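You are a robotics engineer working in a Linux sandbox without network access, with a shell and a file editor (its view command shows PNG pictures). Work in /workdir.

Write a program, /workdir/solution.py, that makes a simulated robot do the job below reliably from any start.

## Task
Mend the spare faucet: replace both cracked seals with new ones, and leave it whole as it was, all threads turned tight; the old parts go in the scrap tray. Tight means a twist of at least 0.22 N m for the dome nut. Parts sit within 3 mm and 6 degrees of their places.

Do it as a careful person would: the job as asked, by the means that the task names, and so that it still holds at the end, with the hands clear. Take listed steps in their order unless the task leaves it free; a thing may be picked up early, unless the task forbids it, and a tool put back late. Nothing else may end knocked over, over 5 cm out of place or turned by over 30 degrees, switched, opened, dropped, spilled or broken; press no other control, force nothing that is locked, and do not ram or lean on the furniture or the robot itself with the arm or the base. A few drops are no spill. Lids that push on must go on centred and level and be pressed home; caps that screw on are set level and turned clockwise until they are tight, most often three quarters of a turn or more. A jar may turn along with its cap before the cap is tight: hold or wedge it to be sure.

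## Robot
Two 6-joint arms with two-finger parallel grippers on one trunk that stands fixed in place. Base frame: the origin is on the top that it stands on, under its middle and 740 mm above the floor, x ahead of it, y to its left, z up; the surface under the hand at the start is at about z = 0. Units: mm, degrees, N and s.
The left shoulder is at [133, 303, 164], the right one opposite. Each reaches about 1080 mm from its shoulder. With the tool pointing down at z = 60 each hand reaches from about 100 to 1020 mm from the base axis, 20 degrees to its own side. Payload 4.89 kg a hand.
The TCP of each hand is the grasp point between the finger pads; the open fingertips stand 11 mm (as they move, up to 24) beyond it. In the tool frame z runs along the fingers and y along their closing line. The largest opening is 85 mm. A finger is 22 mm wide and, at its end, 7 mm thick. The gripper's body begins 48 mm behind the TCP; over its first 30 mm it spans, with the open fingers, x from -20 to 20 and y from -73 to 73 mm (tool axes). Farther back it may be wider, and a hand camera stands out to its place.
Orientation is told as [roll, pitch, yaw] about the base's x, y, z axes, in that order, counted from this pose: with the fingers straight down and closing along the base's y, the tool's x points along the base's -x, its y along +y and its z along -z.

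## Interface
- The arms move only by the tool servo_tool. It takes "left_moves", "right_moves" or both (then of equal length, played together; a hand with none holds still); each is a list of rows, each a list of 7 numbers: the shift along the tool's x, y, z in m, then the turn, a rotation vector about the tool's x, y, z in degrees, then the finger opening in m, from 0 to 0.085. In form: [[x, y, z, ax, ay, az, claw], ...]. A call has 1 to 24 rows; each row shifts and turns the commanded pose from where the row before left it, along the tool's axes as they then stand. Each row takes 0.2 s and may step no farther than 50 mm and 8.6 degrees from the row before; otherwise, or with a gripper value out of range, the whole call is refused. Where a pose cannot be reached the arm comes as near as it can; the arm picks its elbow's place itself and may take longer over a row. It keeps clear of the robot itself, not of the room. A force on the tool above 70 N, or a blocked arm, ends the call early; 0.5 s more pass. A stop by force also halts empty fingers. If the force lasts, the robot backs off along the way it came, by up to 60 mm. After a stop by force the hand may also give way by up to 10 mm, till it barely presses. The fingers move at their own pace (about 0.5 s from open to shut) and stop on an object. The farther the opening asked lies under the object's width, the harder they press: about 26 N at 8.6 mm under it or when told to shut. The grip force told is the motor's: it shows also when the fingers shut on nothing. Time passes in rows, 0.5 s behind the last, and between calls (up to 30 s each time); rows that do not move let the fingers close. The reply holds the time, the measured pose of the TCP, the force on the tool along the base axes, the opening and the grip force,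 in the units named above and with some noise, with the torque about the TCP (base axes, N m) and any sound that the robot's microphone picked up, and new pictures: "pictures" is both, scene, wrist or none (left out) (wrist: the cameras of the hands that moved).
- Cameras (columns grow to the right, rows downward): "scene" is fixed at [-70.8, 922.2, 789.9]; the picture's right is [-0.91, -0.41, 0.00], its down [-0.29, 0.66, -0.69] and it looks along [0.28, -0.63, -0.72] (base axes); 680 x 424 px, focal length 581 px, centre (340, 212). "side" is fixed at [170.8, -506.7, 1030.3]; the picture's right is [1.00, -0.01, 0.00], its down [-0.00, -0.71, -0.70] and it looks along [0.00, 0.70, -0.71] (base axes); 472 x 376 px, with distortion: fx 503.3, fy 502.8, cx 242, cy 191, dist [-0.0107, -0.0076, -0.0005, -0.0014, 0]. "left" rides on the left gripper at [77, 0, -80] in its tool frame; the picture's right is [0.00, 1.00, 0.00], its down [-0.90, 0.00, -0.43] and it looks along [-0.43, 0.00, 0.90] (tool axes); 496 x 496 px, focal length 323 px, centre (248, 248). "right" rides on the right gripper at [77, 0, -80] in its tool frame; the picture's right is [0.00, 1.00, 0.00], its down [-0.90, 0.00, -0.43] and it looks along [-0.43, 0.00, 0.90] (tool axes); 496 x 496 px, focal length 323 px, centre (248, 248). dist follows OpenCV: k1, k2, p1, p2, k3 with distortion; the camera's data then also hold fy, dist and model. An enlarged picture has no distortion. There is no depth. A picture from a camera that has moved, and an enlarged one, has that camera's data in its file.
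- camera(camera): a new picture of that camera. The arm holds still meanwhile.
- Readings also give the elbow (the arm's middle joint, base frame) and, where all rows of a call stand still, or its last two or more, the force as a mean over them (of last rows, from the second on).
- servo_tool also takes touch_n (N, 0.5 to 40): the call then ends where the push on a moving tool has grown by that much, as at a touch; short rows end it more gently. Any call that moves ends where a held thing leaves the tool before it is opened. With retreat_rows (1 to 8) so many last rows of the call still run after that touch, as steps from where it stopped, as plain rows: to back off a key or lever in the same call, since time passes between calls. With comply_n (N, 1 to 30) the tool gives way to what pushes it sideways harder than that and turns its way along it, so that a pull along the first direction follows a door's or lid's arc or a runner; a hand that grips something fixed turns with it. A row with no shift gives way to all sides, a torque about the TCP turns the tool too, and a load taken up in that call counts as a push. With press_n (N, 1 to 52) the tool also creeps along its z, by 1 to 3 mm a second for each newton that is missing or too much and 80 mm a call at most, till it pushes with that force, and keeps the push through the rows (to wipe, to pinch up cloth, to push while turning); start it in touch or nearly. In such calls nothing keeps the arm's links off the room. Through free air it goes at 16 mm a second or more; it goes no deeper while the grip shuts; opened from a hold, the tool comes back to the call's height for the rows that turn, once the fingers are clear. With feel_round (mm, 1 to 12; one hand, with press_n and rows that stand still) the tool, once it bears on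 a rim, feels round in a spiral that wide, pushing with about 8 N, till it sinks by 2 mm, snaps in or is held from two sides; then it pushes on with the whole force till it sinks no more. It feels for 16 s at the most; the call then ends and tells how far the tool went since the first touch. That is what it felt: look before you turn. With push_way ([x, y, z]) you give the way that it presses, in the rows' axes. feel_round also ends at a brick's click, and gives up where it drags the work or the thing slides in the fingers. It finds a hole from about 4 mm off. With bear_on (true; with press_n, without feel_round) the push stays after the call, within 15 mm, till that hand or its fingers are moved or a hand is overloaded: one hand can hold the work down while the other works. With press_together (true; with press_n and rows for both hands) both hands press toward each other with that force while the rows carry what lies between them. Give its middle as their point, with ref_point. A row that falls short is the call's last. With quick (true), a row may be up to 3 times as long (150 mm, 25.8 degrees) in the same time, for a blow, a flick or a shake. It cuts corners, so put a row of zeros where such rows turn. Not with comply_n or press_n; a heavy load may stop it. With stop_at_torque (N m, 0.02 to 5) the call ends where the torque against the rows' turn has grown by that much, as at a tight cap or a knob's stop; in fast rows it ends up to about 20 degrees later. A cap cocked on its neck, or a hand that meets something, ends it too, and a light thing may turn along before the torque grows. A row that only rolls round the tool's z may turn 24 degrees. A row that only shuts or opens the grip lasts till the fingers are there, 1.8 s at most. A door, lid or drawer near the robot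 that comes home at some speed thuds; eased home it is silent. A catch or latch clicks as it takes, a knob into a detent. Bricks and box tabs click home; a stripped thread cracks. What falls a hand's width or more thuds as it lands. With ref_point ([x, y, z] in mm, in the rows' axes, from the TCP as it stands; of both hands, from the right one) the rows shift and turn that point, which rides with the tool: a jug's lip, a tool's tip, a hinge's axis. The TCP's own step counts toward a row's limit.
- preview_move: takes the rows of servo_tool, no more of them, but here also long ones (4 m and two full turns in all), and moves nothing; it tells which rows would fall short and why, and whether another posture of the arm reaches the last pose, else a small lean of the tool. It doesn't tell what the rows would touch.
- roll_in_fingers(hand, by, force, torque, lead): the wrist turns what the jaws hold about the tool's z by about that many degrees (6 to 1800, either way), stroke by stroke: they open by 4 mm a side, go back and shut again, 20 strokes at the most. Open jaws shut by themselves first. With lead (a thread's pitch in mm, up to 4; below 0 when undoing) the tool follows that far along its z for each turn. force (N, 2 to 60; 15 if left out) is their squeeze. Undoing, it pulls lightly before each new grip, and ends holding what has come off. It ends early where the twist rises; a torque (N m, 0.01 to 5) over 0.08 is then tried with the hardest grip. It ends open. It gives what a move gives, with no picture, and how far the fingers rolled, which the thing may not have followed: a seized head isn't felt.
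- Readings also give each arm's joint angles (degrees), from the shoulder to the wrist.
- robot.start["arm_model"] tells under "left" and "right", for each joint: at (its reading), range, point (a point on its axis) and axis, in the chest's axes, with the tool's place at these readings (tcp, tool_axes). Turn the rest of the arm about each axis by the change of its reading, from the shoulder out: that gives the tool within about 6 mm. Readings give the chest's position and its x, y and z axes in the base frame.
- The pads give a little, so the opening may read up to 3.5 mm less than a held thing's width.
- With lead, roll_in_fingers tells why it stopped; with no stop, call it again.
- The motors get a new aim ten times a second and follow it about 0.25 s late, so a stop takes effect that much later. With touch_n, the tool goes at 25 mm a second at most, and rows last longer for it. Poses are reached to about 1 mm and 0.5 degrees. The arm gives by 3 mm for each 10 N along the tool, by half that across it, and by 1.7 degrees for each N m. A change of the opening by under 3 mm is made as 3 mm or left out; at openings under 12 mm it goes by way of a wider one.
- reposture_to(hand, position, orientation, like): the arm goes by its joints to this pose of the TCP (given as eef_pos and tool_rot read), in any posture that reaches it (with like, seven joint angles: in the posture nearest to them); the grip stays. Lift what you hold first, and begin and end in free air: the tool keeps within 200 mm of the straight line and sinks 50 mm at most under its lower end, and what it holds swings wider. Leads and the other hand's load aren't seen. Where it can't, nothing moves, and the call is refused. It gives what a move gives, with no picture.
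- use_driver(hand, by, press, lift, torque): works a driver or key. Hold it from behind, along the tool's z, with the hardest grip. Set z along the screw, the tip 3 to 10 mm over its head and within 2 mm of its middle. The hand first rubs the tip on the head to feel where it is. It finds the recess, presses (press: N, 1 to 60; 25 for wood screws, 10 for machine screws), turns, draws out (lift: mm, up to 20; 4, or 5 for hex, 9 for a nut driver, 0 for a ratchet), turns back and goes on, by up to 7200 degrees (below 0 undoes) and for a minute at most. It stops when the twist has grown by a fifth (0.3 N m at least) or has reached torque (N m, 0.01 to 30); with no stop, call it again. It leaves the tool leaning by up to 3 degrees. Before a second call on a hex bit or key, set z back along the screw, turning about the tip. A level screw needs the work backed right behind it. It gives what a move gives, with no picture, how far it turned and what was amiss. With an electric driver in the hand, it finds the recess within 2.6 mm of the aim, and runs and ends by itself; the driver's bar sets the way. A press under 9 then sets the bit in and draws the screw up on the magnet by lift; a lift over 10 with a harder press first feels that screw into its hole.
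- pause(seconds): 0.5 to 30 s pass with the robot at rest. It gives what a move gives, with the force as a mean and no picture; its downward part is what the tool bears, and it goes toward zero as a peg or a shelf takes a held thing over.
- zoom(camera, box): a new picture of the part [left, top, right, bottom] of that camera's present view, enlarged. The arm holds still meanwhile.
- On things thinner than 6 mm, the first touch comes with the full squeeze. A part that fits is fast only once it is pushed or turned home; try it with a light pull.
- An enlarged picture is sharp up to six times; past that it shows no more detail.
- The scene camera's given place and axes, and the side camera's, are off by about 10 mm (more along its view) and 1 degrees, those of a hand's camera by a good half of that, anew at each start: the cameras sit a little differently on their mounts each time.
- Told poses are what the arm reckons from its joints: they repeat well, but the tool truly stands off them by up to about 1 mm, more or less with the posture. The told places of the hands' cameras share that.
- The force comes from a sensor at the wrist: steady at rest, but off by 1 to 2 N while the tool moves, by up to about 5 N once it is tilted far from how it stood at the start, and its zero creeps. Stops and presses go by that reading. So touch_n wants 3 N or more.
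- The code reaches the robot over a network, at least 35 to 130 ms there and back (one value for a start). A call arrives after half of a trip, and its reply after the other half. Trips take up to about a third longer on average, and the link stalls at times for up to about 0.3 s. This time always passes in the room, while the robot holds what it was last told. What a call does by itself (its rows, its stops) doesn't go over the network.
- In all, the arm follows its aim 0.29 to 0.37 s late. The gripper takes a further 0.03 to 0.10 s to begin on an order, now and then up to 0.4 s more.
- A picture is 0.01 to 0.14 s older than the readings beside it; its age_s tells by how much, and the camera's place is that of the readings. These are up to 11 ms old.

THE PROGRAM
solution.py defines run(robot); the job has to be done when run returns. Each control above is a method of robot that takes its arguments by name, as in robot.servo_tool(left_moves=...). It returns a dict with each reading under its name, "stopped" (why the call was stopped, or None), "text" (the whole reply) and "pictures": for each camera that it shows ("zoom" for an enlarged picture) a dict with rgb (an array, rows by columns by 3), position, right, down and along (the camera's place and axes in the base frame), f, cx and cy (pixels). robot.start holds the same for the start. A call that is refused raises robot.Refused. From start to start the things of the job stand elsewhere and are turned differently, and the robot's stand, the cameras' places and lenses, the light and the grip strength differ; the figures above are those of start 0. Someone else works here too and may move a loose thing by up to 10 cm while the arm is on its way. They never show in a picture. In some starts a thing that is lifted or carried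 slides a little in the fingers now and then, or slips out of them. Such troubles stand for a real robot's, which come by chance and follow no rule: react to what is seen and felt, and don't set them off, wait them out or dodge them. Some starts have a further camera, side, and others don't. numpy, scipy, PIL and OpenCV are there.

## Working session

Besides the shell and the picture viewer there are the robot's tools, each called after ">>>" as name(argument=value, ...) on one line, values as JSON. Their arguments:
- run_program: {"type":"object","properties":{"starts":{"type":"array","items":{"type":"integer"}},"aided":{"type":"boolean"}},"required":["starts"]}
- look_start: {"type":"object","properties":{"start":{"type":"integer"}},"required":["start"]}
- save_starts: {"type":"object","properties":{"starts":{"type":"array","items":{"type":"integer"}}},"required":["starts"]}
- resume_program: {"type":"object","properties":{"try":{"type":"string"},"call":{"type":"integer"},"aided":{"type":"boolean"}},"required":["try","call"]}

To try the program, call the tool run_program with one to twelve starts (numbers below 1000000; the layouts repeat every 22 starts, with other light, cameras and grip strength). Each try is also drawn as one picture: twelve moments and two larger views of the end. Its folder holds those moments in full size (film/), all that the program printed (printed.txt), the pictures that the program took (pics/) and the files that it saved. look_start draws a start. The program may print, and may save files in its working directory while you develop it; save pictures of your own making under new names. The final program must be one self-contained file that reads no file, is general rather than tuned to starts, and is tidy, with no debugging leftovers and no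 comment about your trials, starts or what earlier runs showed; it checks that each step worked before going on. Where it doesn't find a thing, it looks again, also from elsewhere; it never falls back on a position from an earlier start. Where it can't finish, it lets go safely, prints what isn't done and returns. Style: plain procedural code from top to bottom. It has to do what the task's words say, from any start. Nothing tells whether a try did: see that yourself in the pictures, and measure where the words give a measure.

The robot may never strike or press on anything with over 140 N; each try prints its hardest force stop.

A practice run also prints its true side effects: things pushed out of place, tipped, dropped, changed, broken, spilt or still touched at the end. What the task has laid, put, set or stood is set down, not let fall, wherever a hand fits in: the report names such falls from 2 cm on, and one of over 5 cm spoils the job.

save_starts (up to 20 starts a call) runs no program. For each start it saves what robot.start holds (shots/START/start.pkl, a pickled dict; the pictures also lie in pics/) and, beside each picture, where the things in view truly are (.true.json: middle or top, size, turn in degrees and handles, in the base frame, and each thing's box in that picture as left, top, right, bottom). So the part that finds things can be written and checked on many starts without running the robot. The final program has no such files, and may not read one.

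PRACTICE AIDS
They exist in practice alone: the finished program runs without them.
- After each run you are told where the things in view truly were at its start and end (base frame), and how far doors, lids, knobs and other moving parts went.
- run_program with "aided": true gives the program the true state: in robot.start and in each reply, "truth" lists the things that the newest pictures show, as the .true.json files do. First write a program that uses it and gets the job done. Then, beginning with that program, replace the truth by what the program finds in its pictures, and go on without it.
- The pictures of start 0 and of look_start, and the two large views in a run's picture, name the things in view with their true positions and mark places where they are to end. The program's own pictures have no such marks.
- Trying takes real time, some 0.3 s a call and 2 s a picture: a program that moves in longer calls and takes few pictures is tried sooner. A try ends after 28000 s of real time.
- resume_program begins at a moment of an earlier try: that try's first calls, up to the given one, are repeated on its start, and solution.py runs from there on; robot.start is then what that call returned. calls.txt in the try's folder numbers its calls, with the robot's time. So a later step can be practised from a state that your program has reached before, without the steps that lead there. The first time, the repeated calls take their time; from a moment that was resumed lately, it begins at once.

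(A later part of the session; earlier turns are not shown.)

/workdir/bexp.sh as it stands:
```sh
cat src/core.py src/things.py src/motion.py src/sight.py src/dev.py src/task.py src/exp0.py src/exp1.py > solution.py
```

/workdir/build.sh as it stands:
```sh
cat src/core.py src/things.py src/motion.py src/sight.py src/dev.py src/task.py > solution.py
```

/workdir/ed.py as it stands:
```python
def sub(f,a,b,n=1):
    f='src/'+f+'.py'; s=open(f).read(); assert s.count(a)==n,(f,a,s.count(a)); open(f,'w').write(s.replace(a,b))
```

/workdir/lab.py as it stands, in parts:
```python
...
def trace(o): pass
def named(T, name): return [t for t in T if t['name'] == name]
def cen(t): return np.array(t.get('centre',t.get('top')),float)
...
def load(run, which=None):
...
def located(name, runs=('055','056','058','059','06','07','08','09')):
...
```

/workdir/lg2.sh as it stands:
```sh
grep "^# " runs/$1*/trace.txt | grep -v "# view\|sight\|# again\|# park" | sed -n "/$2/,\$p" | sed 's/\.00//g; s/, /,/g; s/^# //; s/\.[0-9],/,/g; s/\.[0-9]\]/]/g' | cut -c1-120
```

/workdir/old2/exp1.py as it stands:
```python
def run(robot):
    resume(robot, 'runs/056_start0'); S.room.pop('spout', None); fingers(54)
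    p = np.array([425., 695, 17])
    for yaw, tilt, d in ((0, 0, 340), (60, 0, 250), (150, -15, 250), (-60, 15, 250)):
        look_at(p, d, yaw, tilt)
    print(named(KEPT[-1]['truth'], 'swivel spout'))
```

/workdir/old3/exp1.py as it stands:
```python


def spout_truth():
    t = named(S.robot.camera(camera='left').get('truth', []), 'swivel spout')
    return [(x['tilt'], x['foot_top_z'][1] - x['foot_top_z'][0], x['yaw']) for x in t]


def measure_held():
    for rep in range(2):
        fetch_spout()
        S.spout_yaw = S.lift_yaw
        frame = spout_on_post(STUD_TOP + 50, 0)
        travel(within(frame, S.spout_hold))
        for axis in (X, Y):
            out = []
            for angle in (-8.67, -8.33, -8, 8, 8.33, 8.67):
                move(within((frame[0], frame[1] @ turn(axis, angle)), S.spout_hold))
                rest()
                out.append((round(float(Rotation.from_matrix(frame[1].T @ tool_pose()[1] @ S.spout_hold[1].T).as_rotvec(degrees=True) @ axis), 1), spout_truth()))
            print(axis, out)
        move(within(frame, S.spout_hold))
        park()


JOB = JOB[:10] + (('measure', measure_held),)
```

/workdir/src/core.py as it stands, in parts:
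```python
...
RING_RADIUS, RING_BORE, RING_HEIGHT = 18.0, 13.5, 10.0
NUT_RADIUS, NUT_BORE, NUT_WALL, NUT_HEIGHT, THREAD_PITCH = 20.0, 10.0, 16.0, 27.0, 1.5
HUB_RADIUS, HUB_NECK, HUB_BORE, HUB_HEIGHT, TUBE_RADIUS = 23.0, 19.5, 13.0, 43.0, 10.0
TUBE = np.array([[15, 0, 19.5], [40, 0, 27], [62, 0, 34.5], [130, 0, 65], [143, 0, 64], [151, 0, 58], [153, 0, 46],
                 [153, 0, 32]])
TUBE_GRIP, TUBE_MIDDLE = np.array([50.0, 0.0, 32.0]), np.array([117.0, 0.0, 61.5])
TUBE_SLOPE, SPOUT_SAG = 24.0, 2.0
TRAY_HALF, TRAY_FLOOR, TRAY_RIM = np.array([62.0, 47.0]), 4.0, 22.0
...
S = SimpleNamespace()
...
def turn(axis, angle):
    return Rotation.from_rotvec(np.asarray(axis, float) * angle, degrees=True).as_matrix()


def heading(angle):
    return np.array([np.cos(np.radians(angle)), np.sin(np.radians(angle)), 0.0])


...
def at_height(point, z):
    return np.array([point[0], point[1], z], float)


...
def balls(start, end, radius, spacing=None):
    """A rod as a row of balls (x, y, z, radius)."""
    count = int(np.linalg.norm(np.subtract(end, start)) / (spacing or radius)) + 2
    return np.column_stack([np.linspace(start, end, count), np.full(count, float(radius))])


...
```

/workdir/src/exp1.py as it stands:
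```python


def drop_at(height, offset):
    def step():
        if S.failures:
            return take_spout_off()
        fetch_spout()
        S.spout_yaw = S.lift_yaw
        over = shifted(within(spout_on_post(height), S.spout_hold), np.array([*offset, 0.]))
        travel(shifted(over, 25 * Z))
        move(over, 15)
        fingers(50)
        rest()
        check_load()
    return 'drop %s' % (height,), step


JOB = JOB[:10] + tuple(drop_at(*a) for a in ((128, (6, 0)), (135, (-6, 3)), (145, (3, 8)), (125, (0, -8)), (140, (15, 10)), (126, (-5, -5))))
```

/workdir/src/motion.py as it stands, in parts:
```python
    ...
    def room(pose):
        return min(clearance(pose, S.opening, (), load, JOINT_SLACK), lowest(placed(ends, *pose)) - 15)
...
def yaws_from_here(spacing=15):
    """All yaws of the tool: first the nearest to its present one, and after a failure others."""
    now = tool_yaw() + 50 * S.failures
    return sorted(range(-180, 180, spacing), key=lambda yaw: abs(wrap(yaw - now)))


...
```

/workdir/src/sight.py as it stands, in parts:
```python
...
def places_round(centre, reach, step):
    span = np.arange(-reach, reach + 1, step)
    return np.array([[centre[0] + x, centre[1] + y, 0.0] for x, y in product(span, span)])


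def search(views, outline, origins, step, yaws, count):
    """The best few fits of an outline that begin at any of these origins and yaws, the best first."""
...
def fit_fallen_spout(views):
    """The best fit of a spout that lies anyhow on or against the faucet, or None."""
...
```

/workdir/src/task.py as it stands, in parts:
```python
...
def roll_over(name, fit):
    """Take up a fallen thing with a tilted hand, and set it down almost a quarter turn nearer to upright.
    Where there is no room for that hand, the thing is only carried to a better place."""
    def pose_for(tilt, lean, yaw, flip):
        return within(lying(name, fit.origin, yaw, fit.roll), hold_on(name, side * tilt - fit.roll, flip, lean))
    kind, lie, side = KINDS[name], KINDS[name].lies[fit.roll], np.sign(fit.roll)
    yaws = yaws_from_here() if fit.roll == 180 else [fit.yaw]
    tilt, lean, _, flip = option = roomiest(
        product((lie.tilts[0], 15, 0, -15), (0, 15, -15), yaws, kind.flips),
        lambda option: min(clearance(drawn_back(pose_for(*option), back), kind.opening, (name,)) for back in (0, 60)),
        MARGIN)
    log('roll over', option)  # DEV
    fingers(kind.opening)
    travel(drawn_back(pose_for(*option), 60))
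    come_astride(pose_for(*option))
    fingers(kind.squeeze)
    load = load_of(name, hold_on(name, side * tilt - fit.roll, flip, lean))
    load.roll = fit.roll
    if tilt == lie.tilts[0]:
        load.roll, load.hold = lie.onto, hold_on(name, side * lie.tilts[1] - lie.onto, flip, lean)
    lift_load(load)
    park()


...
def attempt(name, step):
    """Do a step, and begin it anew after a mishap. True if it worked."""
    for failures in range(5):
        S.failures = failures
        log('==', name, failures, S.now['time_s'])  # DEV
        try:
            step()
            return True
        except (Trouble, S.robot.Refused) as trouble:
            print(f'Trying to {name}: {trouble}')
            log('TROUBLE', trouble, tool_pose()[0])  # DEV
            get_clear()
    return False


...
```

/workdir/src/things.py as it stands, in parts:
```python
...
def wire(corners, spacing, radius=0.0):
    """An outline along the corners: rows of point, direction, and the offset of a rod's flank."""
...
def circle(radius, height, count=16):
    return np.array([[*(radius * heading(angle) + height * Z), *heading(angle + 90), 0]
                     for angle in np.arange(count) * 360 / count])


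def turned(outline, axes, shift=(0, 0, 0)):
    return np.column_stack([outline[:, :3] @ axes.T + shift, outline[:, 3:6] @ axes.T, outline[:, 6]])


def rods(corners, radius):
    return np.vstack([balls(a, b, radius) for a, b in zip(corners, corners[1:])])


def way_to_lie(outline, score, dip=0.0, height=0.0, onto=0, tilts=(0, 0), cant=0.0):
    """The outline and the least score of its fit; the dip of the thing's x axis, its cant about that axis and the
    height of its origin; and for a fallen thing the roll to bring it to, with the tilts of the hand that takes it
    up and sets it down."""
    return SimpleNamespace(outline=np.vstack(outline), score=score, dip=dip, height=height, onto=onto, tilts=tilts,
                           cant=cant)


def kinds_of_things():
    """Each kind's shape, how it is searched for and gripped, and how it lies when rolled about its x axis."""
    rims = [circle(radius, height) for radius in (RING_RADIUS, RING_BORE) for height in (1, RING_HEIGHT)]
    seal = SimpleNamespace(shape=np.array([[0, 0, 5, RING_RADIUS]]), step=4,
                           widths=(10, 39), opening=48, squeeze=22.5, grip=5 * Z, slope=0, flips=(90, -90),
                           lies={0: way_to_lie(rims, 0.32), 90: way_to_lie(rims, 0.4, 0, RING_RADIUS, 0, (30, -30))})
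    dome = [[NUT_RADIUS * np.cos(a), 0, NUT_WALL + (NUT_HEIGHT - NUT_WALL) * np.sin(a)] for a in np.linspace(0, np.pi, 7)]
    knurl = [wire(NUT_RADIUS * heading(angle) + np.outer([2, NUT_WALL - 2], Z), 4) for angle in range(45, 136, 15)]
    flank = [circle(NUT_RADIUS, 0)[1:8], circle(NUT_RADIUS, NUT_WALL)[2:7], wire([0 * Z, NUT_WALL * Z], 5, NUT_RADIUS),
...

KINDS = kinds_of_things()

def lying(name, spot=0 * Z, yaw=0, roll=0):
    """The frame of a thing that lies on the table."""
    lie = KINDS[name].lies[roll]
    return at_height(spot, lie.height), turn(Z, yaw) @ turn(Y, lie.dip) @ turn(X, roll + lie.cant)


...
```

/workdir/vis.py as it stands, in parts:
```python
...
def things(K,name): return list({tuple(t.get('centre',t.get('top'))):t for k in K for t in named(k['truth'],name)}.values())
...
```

View /workdir/o.png

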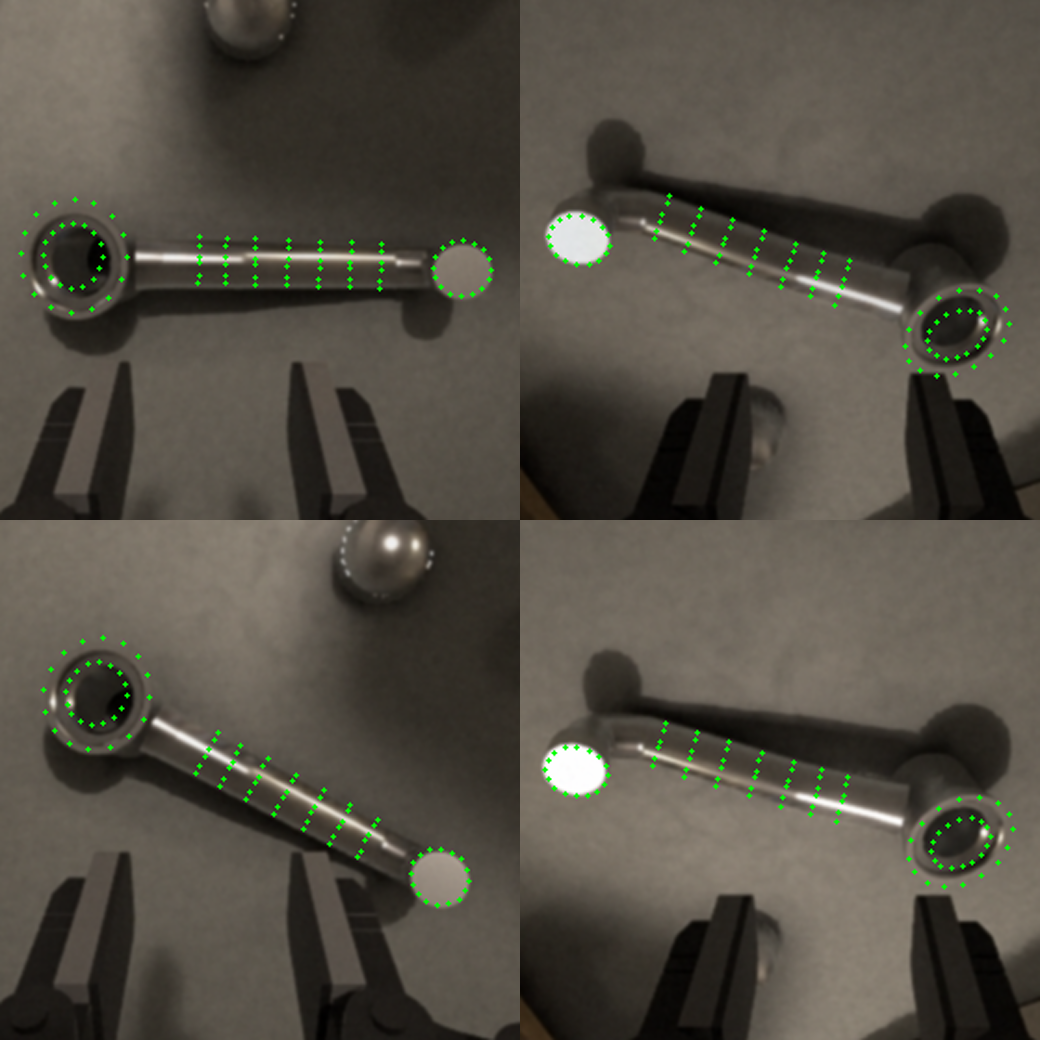

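```bash
cd /workdir; cat > /tmp/e.py <<'E'
import sys; sys.path.insert(0,'/workdir')
from ed import sub
s=open('src/things.py').read()
a=s.index('def kinds_of_things'); b=s.index('KINDS = ')
new='''def seal_kind():
    """A kind of thing has a shape, a step for searching it, a way to grip it, and for each roll about its x axis
    at which it can rest a way to lie."""
    rims = [circle(radius, height) for radius in (RING_RADIUS, RING_BORE) for height in (1, RING_HEIGHT)]
    lies = {0: way_to_lie(rims, 0.32), 90: way_to_lie(rims, 0.4, 0, RING_RADIUS, 0, (30, -30))}
    return SimpleNamespace(shape=np.array([[0, 0, 5, RING_RADIUS]]), step=4, lies=lies, widths=(10, 39), opening=48,
                           squeeze=22.5, grip=5 * Z, slope=0, flips=(90, -90))


def nut_kind():
    dome = [[NUT_RADIUS * np.cos(angle), 0, NUT_WALL + (NUT_HEIGHT - NUT_WALL) * np.sin(angle)]
            for angle in np.linspace(0, np.pi, 7)]
    knurl = [wire(NUT_RADIUS * heading(angle) + np.outer([2, NUT_WALL - 2], Z), 4) for angle in range(45, 136, 15)]
    flank = [circle(NUT_RADIUS, 0)[1:8], circle(NUT_RADIUS, NUT_WALL)[2:7], wire([0 * Z, NUT_WALL * Z], 5, NUT_RADIUS),
             wire(dome, 8), *knurl]
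    lies = {0: way_to_lie([circle(NUT_RADIUS, NUT_WALL, 24)], 0.27),
            90: way_to_lie(flank, 0.34, 0, NUT_RADIUS, 0, (33, -33)),
            180: way_to_lie([circle(NUT_RADIUS, 0, 24), circle(NUT_BORE, 0)], 0.42, 0, NUT_HEIGHT, 90, (50, -39))}
    return SimpleNamespace(shape=np.array([[0, 0, 12, NUT_RADIUS + 3]]), step=4, lies=lies, widths=(37, 43),
                           opening=56, squeeze=25, grip=9 * Z, slope=0, flips=(90, -90))


def spout_kind():
    streaks = [wire(TUBE[1:5], 14, offset) for offset in (1.5, 6.5, TUBE_RADIUS)]
    neck, foot = circle(HUB_NECK, HUB_HEIGHT), circle(HUB_RADIUS, 0)
    flank = [wire([0.6 * TUBE[0] + 0.4 * TUBE[1], *TUBE[1:]], 9, TUBE_RADIUS - 0.3), wire([6 * Z, 40 * Z], 7, HUB_NECK)]
    underside = [circle(HUB_NECK + 1, 4.5), circle(HUB_BORE, 6), turned(circle(OUTLET_RADIUS, 0, 28), np.eye(3), TUBE[-1])]
    lies = {0: way_to_lie([*streaks, neck, circle(HUB_BORE, HUB_HEIGHT)], 0.38, 12.5, 5.2, cant=-2),
            94: way_to_lie([*flank, neck[1:8], foot[1:8]], 0.37, 2.8, HUB_RADIUS, 0, (32, -50)),
            -94: way_to_lie([*flank, neck[9:], foot[9:]], 0.37, 2.8, HUB_RADIUS, 0, (32, -50)),
            180: way_to_lie([*streaks, *underside], 0.42, -12.7, 45.7, 94, (42, -32))}
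    shape = np.vstack([balls(18 * Z, 24 * Z, HUB_RADIUS + 3), rods(TUBE, TUBE_RADIUS + 1)])
    return SimpleNamespace(shape=shape, step=6, lies=lies, widths=(17, 25), opening=42, squeeze=0, grip=TUBE_GRIP,
                           slope=TUBE_SLOPE, flips=(0, 180))


def tray_kind():
    x, y = TRAY_HALF
    sides = [[[12 - x, s * y, TRAY_RIM], [x - 12, s * y, TRAY_RIM]] for s in (-1, 1)]
    ends = [[[s * x, 12 - y, TRAY_RIM], [s * x, y - 12, TRAY_RIM]] for s in (-1, 1)]
    return SimpleNamespace(shape=rods([[x, y, 14], [x, -y, 14], [-x, -y, 14], [-x, y, 14], [x, y, 14]], 8), step=8,
                           lies={0: way_to_lie([wire(side, 12) for side in sides + ends], 0.4)})


'''
s=s[:a]+new+s[b:]
s=s.replace("KINDS = kinds_of_things()","KINDS = {'new seal': seal_kind(), 'old seal': seal_kind(), 'nut': nut_kind(), 'spout': spout_kind(),\n         'tray': tray_kind()}")
open('src/things.py','w').write(s)
sub('core','HUB_RADIUS, HUB_NECK, HUB_BORE, HUB_HEIGHT, TUBE_RADIUS = 23.0, 19.5, 13.0, 43.0, 10.0','HUB_RADIUS, HUB_NECK, HUB_BORE, HUB_HEIGHT, TUBE_RADIUS, OUTLET_RADIUS = 23.0, 19.5, 13.0, 43.0, 10.0, 11.0')
sub('task',"yaws = yaws_from_here() if fit.roll == 180 else [fit.yaw]","yaws = yaws_from_here() if (name, fit.roll) == ('nut', 180) else [fit.yaw]")
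E
python /tmp/e.py
cat > t22.py <<'E'
exec(open('lab.py').read())
L=located('spout',('070','072','074','076','077','078','079','080','082'))
print(len(L))
t0=time.time()
last=None
for run,v in L:
    if time.time()-t0>400: break
    try: K,V=load(run,set(v[-2:]))
    except Exception as e: print(run,'x',e); continue
    T=named(K[v[-1]]['truth'],'swivel spout')
    if not T or cen(T[0])[2]>32: continue
    T=T[0]; S.mount_error=K[v[-1]]['mount']; views=[V[i] for i in v[-2:]]
    out=[]
    for roll,lie in KINDS['spout'].lies.items():
        foot,axes=lying('spout',roll=roll); o=turned(lie.outline,axes,foot)
        org=at_height(cen(T),0)-turn(Z,T['yaw'])@at_height(axes@[71.2,0,39.3],0)
        f=search(views,o,places_round(org,24,6),6,T['yaw']+np.arange(-30,31,5),1)[0]
        out.append((roll,round(float(f.score),2),round(float(f.score/lie.score),2)))
    print(run[5:],T.get('tilt'),out, 'BEST',max(out,key=lambda o:o[2])[0])
E
python t22.py
```

```text
118
072_start132 13 [(0, 0.55, 1.45), (94, 0.27, 0.72), (-94, 0.27, 0.72), (180, 0.32, 0.76)] BEST 0
072_start133 13 [(0, 0.55, 1.46), (94, 0.25, 0.68), (-94, 0.22, 0.6), (180, 0.3, 0.72)] BEST 0
072_start134 13 [(0, 0.61, 1.61), (94, 0.33, 0.9), (-94, 0.38, 1.04), (180, 0.34, 0.81)] BEST 0
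072_start135 13 [(0, 0.71, 1.86), (94, 0.31, 0.85), (-94, 0.39, 1.06), (180, 0.41, 0.98)] BEST 0
072_start135 13 [(0, 0.69, 1.82), (94, 0.36, 0.97), (-94, 0.39, 1.07), (180, 0.39, 0.93)] BEST 0
072_start135 13 [(0, 0.66, 1.75), (94, 0.34, 0.92), (-94, 0.36, 0.98), (180, 0.37, 0.89)] BEST 0
072_start136 13 [(0, 0.65, 1.71), (94, 0.35, 0.94), (-94, 0.34, 0.91), (180, 0.37, 0.88)] BEST 0
072_start137 13 [(0, 0.53, 1.4), (94, 0.25, 0.69), (-94, 0.29, 0.79), (180, 0.29, 0.69)] BEST 0
072_start138 13 [(0, 0.56, 1.48), (94, 0.21, 0.56), (-94, 0.29, 0.8), (180, 0.28, 0.67)] BEST 0
072_start139 13 [(0, 0.56, 1.49), (94, 0.32, 0.85), (-94, 0.33, 0.89), (180, 0.33, 0.79)] BEST 0
072_start140 13 [(0, 0.48, 1.28), (94, 0.22, 0.58), (-94, 0.23, 0.62), (180, 0.26, 0.62)] BEST 0
072_start141 13 [(0, 0.64, 1.69), (94, 0.28, 0.75), (-94, 0.33, 0.88), (180, 0.35, 0.83)] BEST 0
074_start142 13 [(0, 0.48, 1.26), (94, 0.22, 0.61), (-94, 0.26, 0.71), (180, 0.25, 0.6)] BEST 0
074_start143 13 [(0, 0.59, 1.55), (94, 0.3, 0.82), (-94, 0.32, 0.86), (180, 0.35, 0.83)] BEST 0
074_start143 14 [(0, 0.59, 1.56), (94, 0.31, 0.84), (-94, 0.33, 0.9), (180, 0.32, 0.76)] BEST 0
074_start143 14 [(0, 0.6, 1.58), (94, 0.32, 0.87), (-94, 0.34, 0.91), (180, 0.31, 0.75)] BEST 0
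074_start143 13 [(0, 0.51, 1.35), (94, 0.26, 0.69), (-94, 0.33, 0.9), (180, 0.29, 0.68)] BEST 0
074_start143 13 [(0, 0.57, 1.51), (94, 0.29, 0.78), (-94, 0.37, 1.0), (180, 0.34, 0.8)] BEST 0
074_start143 13 [(0, 0.61, 1.61), (94, 0.33, 0.9), (-94, 0.36, 0.97), (180, 0.35, 0.84)] BEST 0
074_start143 13 [(0, 0.61, 1.6), (94, 0.28, 0.76), (-94, 0.36, 0.97), (180, 0.33, 0.78)] BEST 0
074_start144 13 [(0, 0.55, 1.46), (94, 0.32, 0.85), (-94, 0.35, 0.94), (180, 0.31, 0.74)] BEST 0
074_start145 13 [(0, 0.58, 1.52), (94, 0.26, 0.71), (-94, 0.28, 0.75), (180, 0.32, 0.77)] BEST 0
074_start145 13 [(0, 0.56, 1.48), (94, 0.22, 0.6), (-94, 0.34, 0.91), (180, 0.31, 0.74)] BEST 0
074_start145 13 [(0, 0.57, 1.51), (94, 0.28, 0.75), (-94, 0.35, 0.94), (180, 0.33, 0.79)] BEST 0
074_start146 13 [(0, 0.56, 1.48), (94, 0.32, 0.87), (-94, 0.35, 0.94), (180, 0.32, 0.76)] BEST 0
074_start148 13 [(0, 0.58, 1.53), (94, 0.23, 0.63), (-94, 0.28, 0.75), (180, 0.28, 0.68)] BEST 0
074_start149 13 [(0, 0.55, 1.45), (94, 0.29, 0.79), (-94, 0.29, 0.79), (180, 0.33, 0.79)] BEST 0
074_start149 12 [(0, 0.57, 1.5), (94, 0.3, 0.81), (-94, 0.18, 0.49), (180, 0.32, 0.76)] BEST 0
074_start149 12 [(0, 0.68, 1.78), (94, 0.32, 0.86), (-94, 0.32, 0.86), (180, 0.38, 0.9)] BEST 0
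076_start143 13 [(0, 0.63, 1.66), (94, 0.28, 0.76), (-94, 0.29, 0.79), (180, 0.35, 0.84)] BEST 0
076_start143 13 [(0, 0.58, 1.53), (94, 0.27, 0.73), (-94, 0.33, 0.9), (180, 0.33, 0.78)] BEST 0
076_start143 13 [(0, 0.59, 1.56), (94, 0.32, 0.87), (-94, 0.37, 1.01), (180, 0.35, 0.83)] BEST 0
076_start143 13 [(0, 0.59, 1.56), (94, 0.28, 0.76), (-94, 0.34, 0.91), (180, 0.32, 0.77)] BEST 0
076_start143 12 [(0, 0.53, 1.4), (94, 0.24, 0.64), (-94, 0.35, 0.95), (180, 0.28, 0.67)] BEST 0
076_start143 12 [(0, 0.59, 1.54), (94, 0.26, 0.7), (-94, 0.35, 0.96), (180, 0.34, 0.8)] BEST 0
076_start143 13 [(0, 0.63, 1.66), (94, 0.28, 0.76), (-94, 0.32, 0.85), (180, 0.36, 0.86)] BEST 0
076_start143 13 [(0, 0.57, 1.51), (94, 0.26, 0.72), (-94, 0.31, 0.85), (180, 0.32, 0.76)] BEST 0
076_start148 13 [(0, 0.62, 1.62), (94, 0.28, 0.76), (-94, 0.3, 0.82), (180, 0.33, 0.78)] BEST 0
076_start148 13 [(0, 0.59, 1.56), (94, 0.27, 0.74), (-94, 0.31, 0.84), (180, 0.34, 0.8)] BEST 0
076_start148 13 [(0, 0.61, 1.6), (94, 0.29, 0.8), (-94, 0.33, 0.89), (180, 0.35, 0.83)] BEST 0
076_start148 13 [(0, 0.56, 1.49), (94, 0.3, 0.8), (-94, 0.33, 0.89), (180, 0.32, 0.76)] BEST 0
076_start148 13 [(0, 0.59, 1.56), (94, 0.28, 0.75), (-94, 0.32, 0.86), (180, 0.35, 0.83)] BEST 0
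076_start148 13 [(0, 0.58, 1.53), (94, 0.28, 0.75), (-94, 0.32, 0.87), (180, 0.35, 0.82)] BEST 0
076_start148 13 [(0, 0.59, 1.55), (94, 0.32, 0.85), (-94, 0.32, 0.88), (180, 0.33, 0.79)] BEST 0
076_start148 13 [(0, 0.59, 1.56), (94, 0.3, 0.8), (-94, 0.35, 0.94), (180, 0.35, 0.84)] BEST 0
076_start148 13 [(0, 0.58, 1.53), (94, 0.29, 0.77), (-94, 0.29, 0.79), (180, 0.33, 0.79)] BEST 0
076_start148 13 [(0, 0.59, 1.55), (94, 0.27, 0.74), (-94, 0.32, 0.87), (180, 0.35, 0.82)] BEST 0
077_start143 12 [(0, 0.64, 1.69), (94, 0.3, 0.8), (-94, 0.33, 0.88), (180, 0.37, 0.88)] BEST 0
077_start143 12 [(0, 0.66, 1.73), (94, 0.29, 0.78), (-94, 0.35, 0.94), (180, 0.38, 0.91)] BEST 0
077_start143 12 [(0, 0.56, 1.47), (94, 0.32, 0.86), (-94, 0.35, 0.96), (180, 0.34, 0.8)] BEST 0
077_start143 94 [(0, 0.23, 0.61), (94, 0.15, 0.41), (-94, 0.58, 1.57), (180, 0.21, 0.5)] BEST -94
077_start143 94 [(0, 0.21, 0.55), (94, 0.18, 0.48), (-94, 0.56, 1.52), (180, 0.2, 0.48)] BEST -94
077_start143 94 [(0, 0.21, 0.55), (94, 0.18, 0.5), (-94, 0.51, 1.39), (180, 0.17, 0.4)] BEST -94
077_start143 94 [(0, 0.32, 0.85), (94, 0.17, 0.47), (-94, 0.6, 1.62), (180, 0.25, 0.6)] BEST -94
077_start143 94 [(0, 0.32, 0.84), (94, 0.19, 0.51), (-94, 0.65, 1.74), (180, 0.26, 0.62)] BEST -94
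077_start143 12 [(0, 0.59, 1.56), (94, 0.31, 0.83), (-94, 0.36, 0.96), (180, 0.33, 0.78)] BEST 0
077_start143 12 [(0, 0.63, 1.65), (94, 0.32, 0.86), (-94, 0.34, 0.93), (180, 0.36, 0.85)] BEST 0
077_start143 94 [(0, 0.3, 0.8), (94, 0.52, 1.39), (-94, 0.18, 0.5), (180, 0.3, 0.7)] BEST 94
077_start143 94 [(0, 0.33, 0.88), (94, 0.51, 1.37), (-94, 0.17, 0.45), (180, 0.28, 0.67)] BEST 94
077_start143 94 [(0, 0.26, 0.69), (94, 0.51, 1.37), (-94, 0.17, 0.45), (180, 0.25, 0.61)] BEST 94
077_start143 94 [(0, 0.27, 0.71), (94, 0.53, 1.44), (-94, 0.19, 0.52), (180, 0.26, 0.61)] BEST 94
077_start143 94 [(0, 0.27, 0.72), (94, 0.54, 1.46), (-94, 0.28, 0.75), (180, 0.24, 0.58)] BEST 94
077_start143 94 [(0, 0.29, 0.76), (94, 0.56, 1.53), (-94, 0.21, 0.56), (180, 0.29, 0.69)] BEST 94
077_start143 94 [(0, 0.29, 0.77), (94, 0.56, 1.52), (-94, 0.18, 0.5), (180, 0.28, 0.68)] BEST 94
077_start143 94 [(0, 0.28, 0.72), (94, 0.55, 1.5), (-94, 0.16, 0.44), (180, 0.27, 0.63)] BEST 94
077_start143 94 [(0, 0.27, 0.7), (94, 0.5, 1.36), (-94, 0.15, 0.42), (180, 0.24, 0.57)] BEST 94
077_start143 94 [(0, 0.24, 0.62), (94, 0.5, 1.34), (-94, 0.16, 0.43), (180, 0.25, 0.58)] BEST 94
077_start143 94 [(0, 0.3, 0.79), (94, 0.55, 1.48), (-94, 0.17, 0.45), (180, 0.27, 0.64)] BEST 94
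077_start143 94 [(0, 0.28, 0.73), (94, 0.55, 1.49), (-94, 0.28, 0.74), (180, 0.24, 0.58)] BEST 94
077_start143 94 [(0, 0.29, 0.78), (94, 0.61, 1.66), (-94, 0.18, 0.49), (180, 0.22, 0.52)] BEST 94
077_start147 13 [(0, 0.67, 1.75), (94, 0.33, 0.9), (-94, 0.34, 0.91), (180, 0.36, 0.85)] BEST 0
077_start147 13 [(0, 0.68, 1.8), (94, 0.35, 0.93), (-94, 0.35, 0.95), (180, 0.4, 0.96)] BEST 0
077_start147 13 [(0, 0.69, 1.82), (94, 0.34, 0.93), (-94, 0.34, 0.93), (180, 0.41, 0.97)] BEST 0
077_start147 94 [(0, 0.33, 0.88), (94, 0.51, 1.38), (-94, 0.24, 0.65), (180, 0.3, 0.72)] BEST 94
077_start147 94 [(0, 0.25, 0.65), (94, 0.48, 1.29), (-94, 0.2, 0.54), (180, 0.27, 0.64)] BEST 94
077_start147 94 [(0, 0.08, 0.2), (94, 0.07, 0.2), (-94, 0.05, 0.15), (180, 0.06, 0.13)] BEST 0
077_start147 94 [(0, 0.04, 0.09), (94, 0.02, 0.05), (-94, 0.04, 0.1), (180, 0.02, 0.05)] BEST -94Traceback (most recent call last):
  File "/workdir/t22.py", line 17, in <module>
    f=search(views,o,places_round(org,24,6),6,T['yaw']+np.arange(-30,31,5),1)[0]
      ~~~~~~~~~~~~~~~~~~~~~~~~~~~~~~~~~~~~~~~~~~~~~~~~~~~~~~~~~~~~~~~~~~~~~~~^^^
IndexError: list index out of range
```

```bash
cd /workdir; sed -i 's/180: way_to_lie(\[\*streaks, \*underside\], 0.42/180: way_to_lie([*streaks, *underside], 0.4/' src/things.py; sed -i "s/^L=located.*/L=located('spout',('082',))/; s/if not T or cen(T\[0\])\[2\]>32/if not T or cen(T[0])[2]>32 or T[0].get('tilt',0)<100/" t22.py; python t22.py; cat > t23.py <<'E'
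exec(open('lab.py').read())
run='runs/082_start148'
sets=[];views=[]
for l in open(run+'/trace.txt'):
    if l.startswith('# view'): views.append(int(l.split()[2]))
    if l.startswith('# fallen [') or l.startswith('# fallen None'): sets.append(views[-3:])
K,V=load(run,set(i for v in sets for i in v))
S.post=at_height(S.room['post'][0],0); S.along=Y
for v in sets:
    t0=time.time(); T=named(K[v[-1]]['truth'],'swivel spout')[0]; S.room=dict(K[v[-1]]['room'])
    f=fit_fallen_spout([V[i] for i in v])
    print(v,round(f.score,2),f.frame[0]+f.frame[1]@[71.2,0,39.3],Rotation.from_matrix(f.frame[1]).as_euler('ZYX',degrees=True),T['centre'],T['yaw'],T['tilt'],round(time.time()-t0))
E
python t23.py
```

```text
14
082_start148 167 [(0, 0.48, 1.27), (94, 0.37, 1.01), (-94, 0.35, 0.96), (180, 0.66, 1.64)] BEST 180
082_start148 168 [(0, 0.49, 1.29), (94, 0.36, 0.96), (-94, 0.34, 0.91), (180, 0.7, 1.75)] BEST 180
[23, 24, 25] 0.57 [314.2 454.5  35.5] [-6.1 18.4 99.7] [316.0, 454.0, 38.0] -6.0 100 24
[36, 37, 38] 0.51 [309.8 456.8  38.7] [ -3.7   2.9 177.6] [310.0, 456.0, 40.0] -4.0 175 23
[102, 103, 104] 0.57 [309.9 457.8  40.5] [  -4.3    3.7 -178.2] [310.0, 456.0, 40.0] -4.0 175 22
[156, 157, 158] 0.55 [310.6 457.3  39.2] [  -4.5    4.3 -179.9] [310.0, 456.0, 40.0] -4.0 175 22
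[270, 271, 272] 0.5 [310.2 456.7  37.6] [ -3.7   2.6 177.9] [310.0, 456.0, 40.0] -4.0 175 25
[297, 298, 299] 0.48 [336.5 418.   37.8] [-43.    2.  176.1] [336.0, 418.0, 39.0] -43.0 176 27Traceback (most recent call last):
  File "/workdir/t23.py", line 12, in <module>
    print(v,round(f.score,2),f.frame[0]+f.frame[1]@[71.2,0,39.3],Rotation.from_matrix(f.frame[1]).as_euler('ZYX',degrees=True),T['centre'],T['yaw'],T['tilt'],round(time.time()-t0))
                  ^^^^^^^
AttributeError: 'NoneType' object has no attribute 'score'
```

```bash
cd /workdir; sed -i 's/for failures in range(5):/for failures in range(6):/' src/task.py; sed -i 's/^JOB = .*/JOB = JOB[:10] + tuple(drop_at(*a) for a in ((135, (-6, 3)), (125, (0, -8)), (126, (-5, -5)), (140, (15, 10)))) + (("fetch", fetch_spout), ("end", get_clear))/' src/exp1.py; sh bexp.sh
```

```text
(no output)
```

>>> run_program(starts=[148,149], aided=true)

```text
start 148: the program ran to its end; ended at 902 s after 409 calls; force stops 0; side effects: none; picture: runs/083_start148/film.png
truly, at the start (base frame, mm): seal middle [323.0, 191.0, 5.0], turned 120.0 degrees; swivel spout middle [226.0, 455.0, 89.0], turned -114.0 degrees; seal middle [162.0, 50.0, 5.0], turned 6.0 degrees; dome nut middle [255.0, 520.0, 115.0], turned -90.0 degrees; cracked seal middle [255.0, 520.0, 97.0], turned -90.0 degrees; fix scrap top [181.0, 221.0, 4.0], turned 165.0 degrees; spares block middle [250.0, 45.0, 10.0], turned -90.0 degrees; vent cap middle [315.0, -175.0, 8.0], turned -90.0 degrees; leaflet middle [550.0, 307.0, 133.0], turned -77.0 degrees; scrap tray middle [181.0, 221.0, 11.0], turned 165.0 degrees; seedling pot middle [240.0, -215.0, 24.0], turned -90.0 degrees; seedling pot middle [313.0, -255.0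, 24.0], turned -90.0 degrees
truly, at the end (base frame, mm): seal middle [323.0, 191.0, 5.0], turned 120.0 degrees; swivel spout middle [401.0, 502.0, 17.0], turned -90.0 degrees; seal middle [162.0, 50.0, 5.0], turned 6.0 degrees; dome nut middle [430.0, 620.0, 14.0], turned -51.0 degrees; cracked seal middle [255.0, 520.0, 49.0], turned -72.0 degrees; cracked seal middle [201.0, 209.0, 9.0], turned -24.0 degrees; fix scrap top [181.0, 221.0, 4.0], turned 165.0 degrees; leaflet middle [550.0, 307.0, 133.0], turned -77.0 degrees; seedling pot middle [313.0, -335.0, 24.0], turned -90.0 degrees; scrap tray middle [181.0, 221.0, 11.0], turned 165.0 degrees; seedling pot middle [313.0, -255.0, 24.0], turned -90.0 degrees; pot deck middle [435.0, -325.0, 13.0], turned -90.0 degrees; seedling pot middle [240.0, -375.0, 24.0], turned -90.0 degrees; seedling pot middle [240.0, -295.0, 24.0], turned -90.0 degrees; leaflet middle [630.0, -500.0, 133.0], turned -90.0 degrees
Trying to drop 135: the spout is not in the fingers
Trying to drop 125: there is no room for the hand
Trying to drop 125: the fingers came down on something
Trying to drop 126: there is no room for the hand
Trying to drop 140: there is no room for the hand
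Trying to fetch: there is no room for the hand
Trying to fetch: there is no room for the hand
Trying to fetch: there is no room for the hand
Trying to fetch: there is no room for the hand
Trying to fetch: there is no room for the hand
Trying to fetch: there is no room for the hand
Not done: fetch; end

start 149: the program ran to its end; ended at 1081 s after 479 calls; force stops 0; side effects: none; picture: runs/083_start149/film.png
truly, at the start (base frame, mm): seal middle [140.0, 133.0, 5.0], turned 69.0 degrees; swivel spout middle [226.0, 555.0, 89.0], turned -114.0 degrees; seal middle [390.0, 116.0, 5.0], turned 90.0 degrees; dome nut middle [255.0, 620.0, 115.0], turned -90.0 degrees; cracked seal middle [255.0, 620.0, 97.0], turned -90.0 degrees; fix scrap top [229.0, 354.0, 4.0], turned -56.0 degrees; leaflet middle [564.0, 328.0, 133.0], turned -94.0 degrees; vent cap middle [315.0, -75.0, 8.0], turned -90.0 degrees; seedling pot middle [313.0, -155.0, 24.0], turned -90.0 degrees; pot deck middle [435.0, -225.0, 13.0], turned -90.0 degrees
truly, at the end (base frame, mm): seal middle [140.0, 133.0, 5.0], turned 69.0 degrees; swivel spout middle [438.0, 881.0, 28.0], turned 91.0 degrees; seal middle [390.0, 116.0, 5.0], turned 90.0 degrees; dome nut middle [442.0, 674.0, 14.0], turned 41.0 degrees; cracked seal middle [255.0, 620.0, 49.0], turned -78.0 degrees; cracked seal middle [248.0, 329.0, 9.0], turned -122.0 degrees; fix scrap top [233.0, 345.0, 4.0], turned -57.0 degrees; leaflet middle [630.0, -400.0, 133.0], turned -90.0 degrees; seedling pot middle [313.0, -235.0, 24.0], turned -90.0 degrees; propagator trough middle [270.0, -440.0, 30.0], turned -90.0 degrees; seedling pot middle [240.0, -275.0, 24.0], turned -90.0 degrees; pot deck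 middle [435.0, -225.0, 13.0], turned -90.0 degrees
Trying to drop 135: the spout is not in the fingers
Trying to drop 125: the spout is not in the fingers
Trying to drop 126: the spout is not in the fingers
Trying to drop 140: the spout is not in the fingers
The faucet is mended.
```

```bash
cd /workdir; sh lg2.sh 083_start148 "== drop" | head -50; sh lg2.sh 083_start149 "== drop" | head -60; ls runs/083_start148/pics | wc -l;  ls runs/083_start149/pics | wc -l; ls -la --time-style=full-iso runs/083_start14*/ | head -30
```

```text
== drop 135 0 364.60
located spout [385,746,0] 0.77 0 0.59 [TRUE,[464,747,28],0,13]
TROUBLE the spout is not in the fingers [284,488,176]
== drop 135 1 404.70
spout [-69,22] 53 0.20
fallen [0.37,[422,559,11],[-112,-27,21]] [TRUE,[401,502,17],-90,94]
fallen close 0.40 [440,595,-21] [-107,15,12] [TRUE,[401,502,17],-90,94]
located spout [440,575,0] 269.67 94 0.56 [TRUE,[401,502,17],-90,94]
== drop 125 0 477.10
located spout [440,575,0] 269.65 94 0.54 [TRUE,[401,502,17],-90,94]
TROUBLE there is no room for the hand [363,518,163]
== drop 125 1 496.70
spout [-71,22] 50 0.20
fallen [0.38,[437,575,20],[-89,3,85]] [TRUE,[401,502,17],-90,94]
fallen close 0.49 [439,576,22] [-89,4,89] [TRUE,[401,502,17],-90,94]
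TROUBLE the fingers came down on something [370,470,33]
== drop 125 2 555.80
spout [-68,22] 50 0.17
fallen [0.26,[358,447,125],[70,22,168]] [TRUE,[401,502,17],-90,94]
located spout [440,575,0] 269.67 94 0.53 [TRUE,[401,502,17],-90,94]
== drop 126 0 611
located spout [440,575,0] 269.64 94 0.52 [TRUE,[401,502,17],-90,94]
TROUBLE there is no room for the hand [362,518,164]
== drop 126 1 631.80
spout [-105,2] 59 0.20
fallen [0.35,[422,572,75],[-83,19,99]] [TRUE,[401,502,17],-90,94]
fallen close 0.32 [435,565,62] [-87,21,89] [TRUE,[401,502,17],-90,94]
located spout [440,575,0] 269.64 94 0.52 [TRUE,[401,502,17],-90,94]
== drop 140 0 697.30
located spout [442,575,0] 268.98 94 0.50 [TRUE,[401,502,17],-90,94]
TROUBLE there is no room for the hand [362,518,163]
== drop 140 1 719
spout [-64,2] 56 0.20
fallen [0.37,[425,562,9],[-111,-20,23]] [TRUE,[401,502,17],-90,94]
fallen close 0.37 [445,597,2] [-103,23,25] [TRUE,[401,502,17],-90,94]
located spout [440,575,0] 269.59 94 0.53 [TRUE,[401,502,17],-90,94]
== fetch 0 783.80
located spout [440,575,0] 269.59 94 0.53 [TRUE,[401,502,17],-90,94]
TROUBLE there is no room for the hand [363,518,164]
== fetch 1 804.40
located spout [440,575,0] 269.73 94 0.52 [TRUE,[401,502,17],-90,94]
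TROUBLE there is no room for the hand [363,519,164]
== fetch 2 823.70
located spout [440,575,0] 269.73 94 0.53 [TRUE,[401,502,17],-90,94]
TROUBLE there is no room for the hand [363,519,164]
== fetch 3 843.20
located spout [440,575,0] 269.67 94 0.53 [TRUE,[401,502,17],-90,94]
TROUBLE there is no room for the hand [362,519,164]
== fetch 4 863.10
located spout [440,575,0] 269.78 94 0.53 [TRUE,[401,502,17],-90,94]
== drop 135 0 349.80
located spout [383,846,0] 330.29 0 0.66 [TRUE,[452,808,28],-30,13]
TROUBLE the spout is not in the fingers [252,574,176]
== drop 135 1 390
spout [-104,2] 56 0.23
fallen [0.54,[365,426,23],[-163,6,87]] [TRUE,[286,441,17],-164,94]
fallen close 0.53 [366,422,22] [-164,7,93] [TRUE,[286,441,17],-164,94]
located spout [366,422,0] 194.84 94 0.58 [TRUE,[286,441,17],-164,94]
== drop 125 0 467.40
located spout [365,421,0] 194.71 94 0.55 [TRUE,[286,441,17],-164,94]
roll over [-15,-15,194.71,0]
laid at 0.25
located spout [315,865,0] 170.50 94 0.57 [TRUE,[251,914,17],172,94]
roll over [32,0,170.50,0]
laid at 4.54
located spout [386,845,0] 62.80 0 0.54 [TRUE,[421,916,28],63,13]
TROUBLE the spout is not in the fingers [259,562,165]
== drop 125 1 606.90
spout [-104,2] 53 0.22
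fallen [0.45,[275,697,32],[-99,-1,-96]] [TRUE,[408,571,17],-58,94]
fallen close 0.32 [284,702,41] [-104,-1,-121] [TRUE,[408,571,17],-58,94]
located spout [402,654,0] 301.65 94 0.63 [TRUE,[408,571,17],-58,94]
== drop 126 0 679.30
located spout [402,654,0] 301.55 94 0.60 [TRUE,[408,571,17],-58,94]
roll over [15,0,301.55,0]
TROUBLE the spout is not in the fingers [391,839,84]
== drop 126 1 722.10
spout [-64,2] 56 0.22
fallen [0.29,[273,593,80],[62,39,-34]] [TRUE,[345,825,17],129,94]
fallen close 0.32 [264,598,20] [64,23,-27] [TRUE,[345,825,17],129,94]
located spout [358,744,0] 127.59 94 0.58 [TRUE,[345,825,17],129,94]
== drop 140 0 798.30
located spout [358,744,0] 127.90 94 0.59 [TRUE,[345,825,17],129,94]
roll over [32,0,127.90,0]
laid at 4.24
located spout [437,805,0] 89.54 0 0.61 [TRUE,[437,883,28],89,12]
TROUBLE the spout is not in the fingers [275,580,181]
== drop 140 1 891.50
spout [-104,2] 56 0.21
fallen [0.34,[329,582,132],[-91,28,162]] [TRUE,[320,525,17],-128,99]
fallen close 0.41 [327,620,61] [-112,4,-143] [TRUE,[320,525,17],-128,99]
located spout [334,606,0] 231.30 -94 0.50 [TRUE,[320,525,17],-128,99]
== fetch 0 968.30
located spout [334,606,0] 231.12 -94 0.56 [TRUE,[320,525,17],-128,99]
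roll over [32,-15,231.12,0]
laid at 6.21
located spout [385,851,0] 149.97 0 0.60 [TRUE,[318,890,28],150,12]
== end 0 1061.50
laid at 0.62
188
182
runs/083_start148/:
total 1976
drwxr-xr-x   4 agent agent    4096 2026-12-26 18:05:57.010358414 +0000 .
drwxr-xr-x 149 agent agent    4096 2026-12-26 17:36:47.318294464 +0000 ..
-rw-r--r--   1 agent agent    8881 1970-01-01 00:00:00.000000000 +0000 calls.txt
drwxr-xr-x   2 agent agent    4096 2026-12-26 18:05:56.902358410 +0000 film
-rw-r--r--   1 agent agent 1548723 1970-01-01 00:00:00.000000000 +0000 film.png
drwxr-xr-x   2 agent agent   12288 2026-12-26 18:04:42.873532874 +0000 pics
-rw-r--r--   1 agent agent     560 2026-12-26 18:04:50.236721075 +0000 printed.txt
-rw-r--r--   1 agent agent   82848 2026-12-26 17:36:47.323748404 +0000 solution.py
-rw-r--r--   1 agent agent   56080 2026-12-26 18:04:50.236721075 +0000 trace.txt
-rw-r--r--   1 agent agent  280305 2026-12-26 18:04:42.888299793 +0000 views.pkl

runs/083_start149/:
total 1888
drwxr-xr-x   4 agent agent    4096 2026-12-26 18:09:27.566366109 +0000 .
drwxr-xr-x 149 agent agent    4096 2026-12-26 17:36:47.318294464 +0000 ..
-rw-r--r--   1 agent agent   10544 1970-01-01 00:00:00.000000000 +0000 calls.txt
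drwxr-xr-x   2 agent agent    4096 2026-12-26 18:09:27.170366095 +0000 film
-rw-r--r--   1 agent agent 1500320 1970-01-01 00:00:00.000000000 +0000 film.png
drwxr-xr-x   2 agent agent    4096 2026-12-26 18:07:41.304887028 +0000 pics
-rw-r--r--   1 agent agent     230 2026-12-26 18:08:44.587586356 +0000 printed.txt
-rw-r--r--   1 agent agent   82848 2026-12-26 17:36:45.972308785 +0000 solution.py
-rw-r--r--   1 agent agent   65183 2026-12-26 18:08:44.587586356 +0000 trace.txt
-rw-r--r--   1 agent agent  240970 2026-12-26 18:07:41.330362226 +0000 views.pkl
```

```bash
cd /workdir; for r in runs/072* runs/074* runs/082* runs/083*; do echo $r $(date -r $r/solution.py +%T) $(date -r $r/trace.txt +%T) $(ls $r/pics/*.png | wc -l) $(wc -l < $r/calls.txt); done; ls -l --time-style=+%T runs/083_start149/pics/*.png | awk '{print $6}' | sort | awk 'NR%6==0' | tr '\n' ' '
```

```text
runs/072_start132 10:56:57 11:13:31 46 527
runs/072_start133 10:55:49 11:13:57 58 532
runs/072_start134 10:56:23 11:13:21 46 511
runs/072_start135 10:56:25 11:17:51 65 638
runs/072_start136 10:55:49 11:15:58 50 546
runs/072_start137 10:55:48 11:15:37 58 585
runs/072_start138 10:56:24 11:12:50 46 471
runs/072_start139 10:57:03 11:13:11 46 480
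runs/072_start140 10:55:49 11:15:48 50 572
runs/072_start141 10:56:19 11:15:09 58 585
runs/074_start142 11:41:21 12:02:11 50 555
runs/074_start143 11:41:22 12:07:45 79 736
runs/074_start144 11:41:20 12:01:29 54 577
runs/074_start145 11:41:00 12:05:01 73 642
runs/074_start146 11:41:00 12:00:51 50 543
runs/074_start147 11:41:22 12:13:38 182 699
runs/074_start148 11:41:00 12:03:24 46 556
runs/074_start149 11:41:00 11:59:55 56 487
runs/082_start148 15:56:54 17:24:55 460 1344
runs/082_start149 15:56:54 16:05:51 23 182
runs/083_start148 17:36:47 18:04:50 94 409
runs/083_start149 17:36:45 18:08:44 91 479
00:00:00 00:00:00 00:00:00 00:00:00 00:00:00 00:00:00 00:00:00 00:00:00 00:00:00 00:00:00 00:00:00 00:00:00 00:00:00 00:00:00 00:00:00 
```

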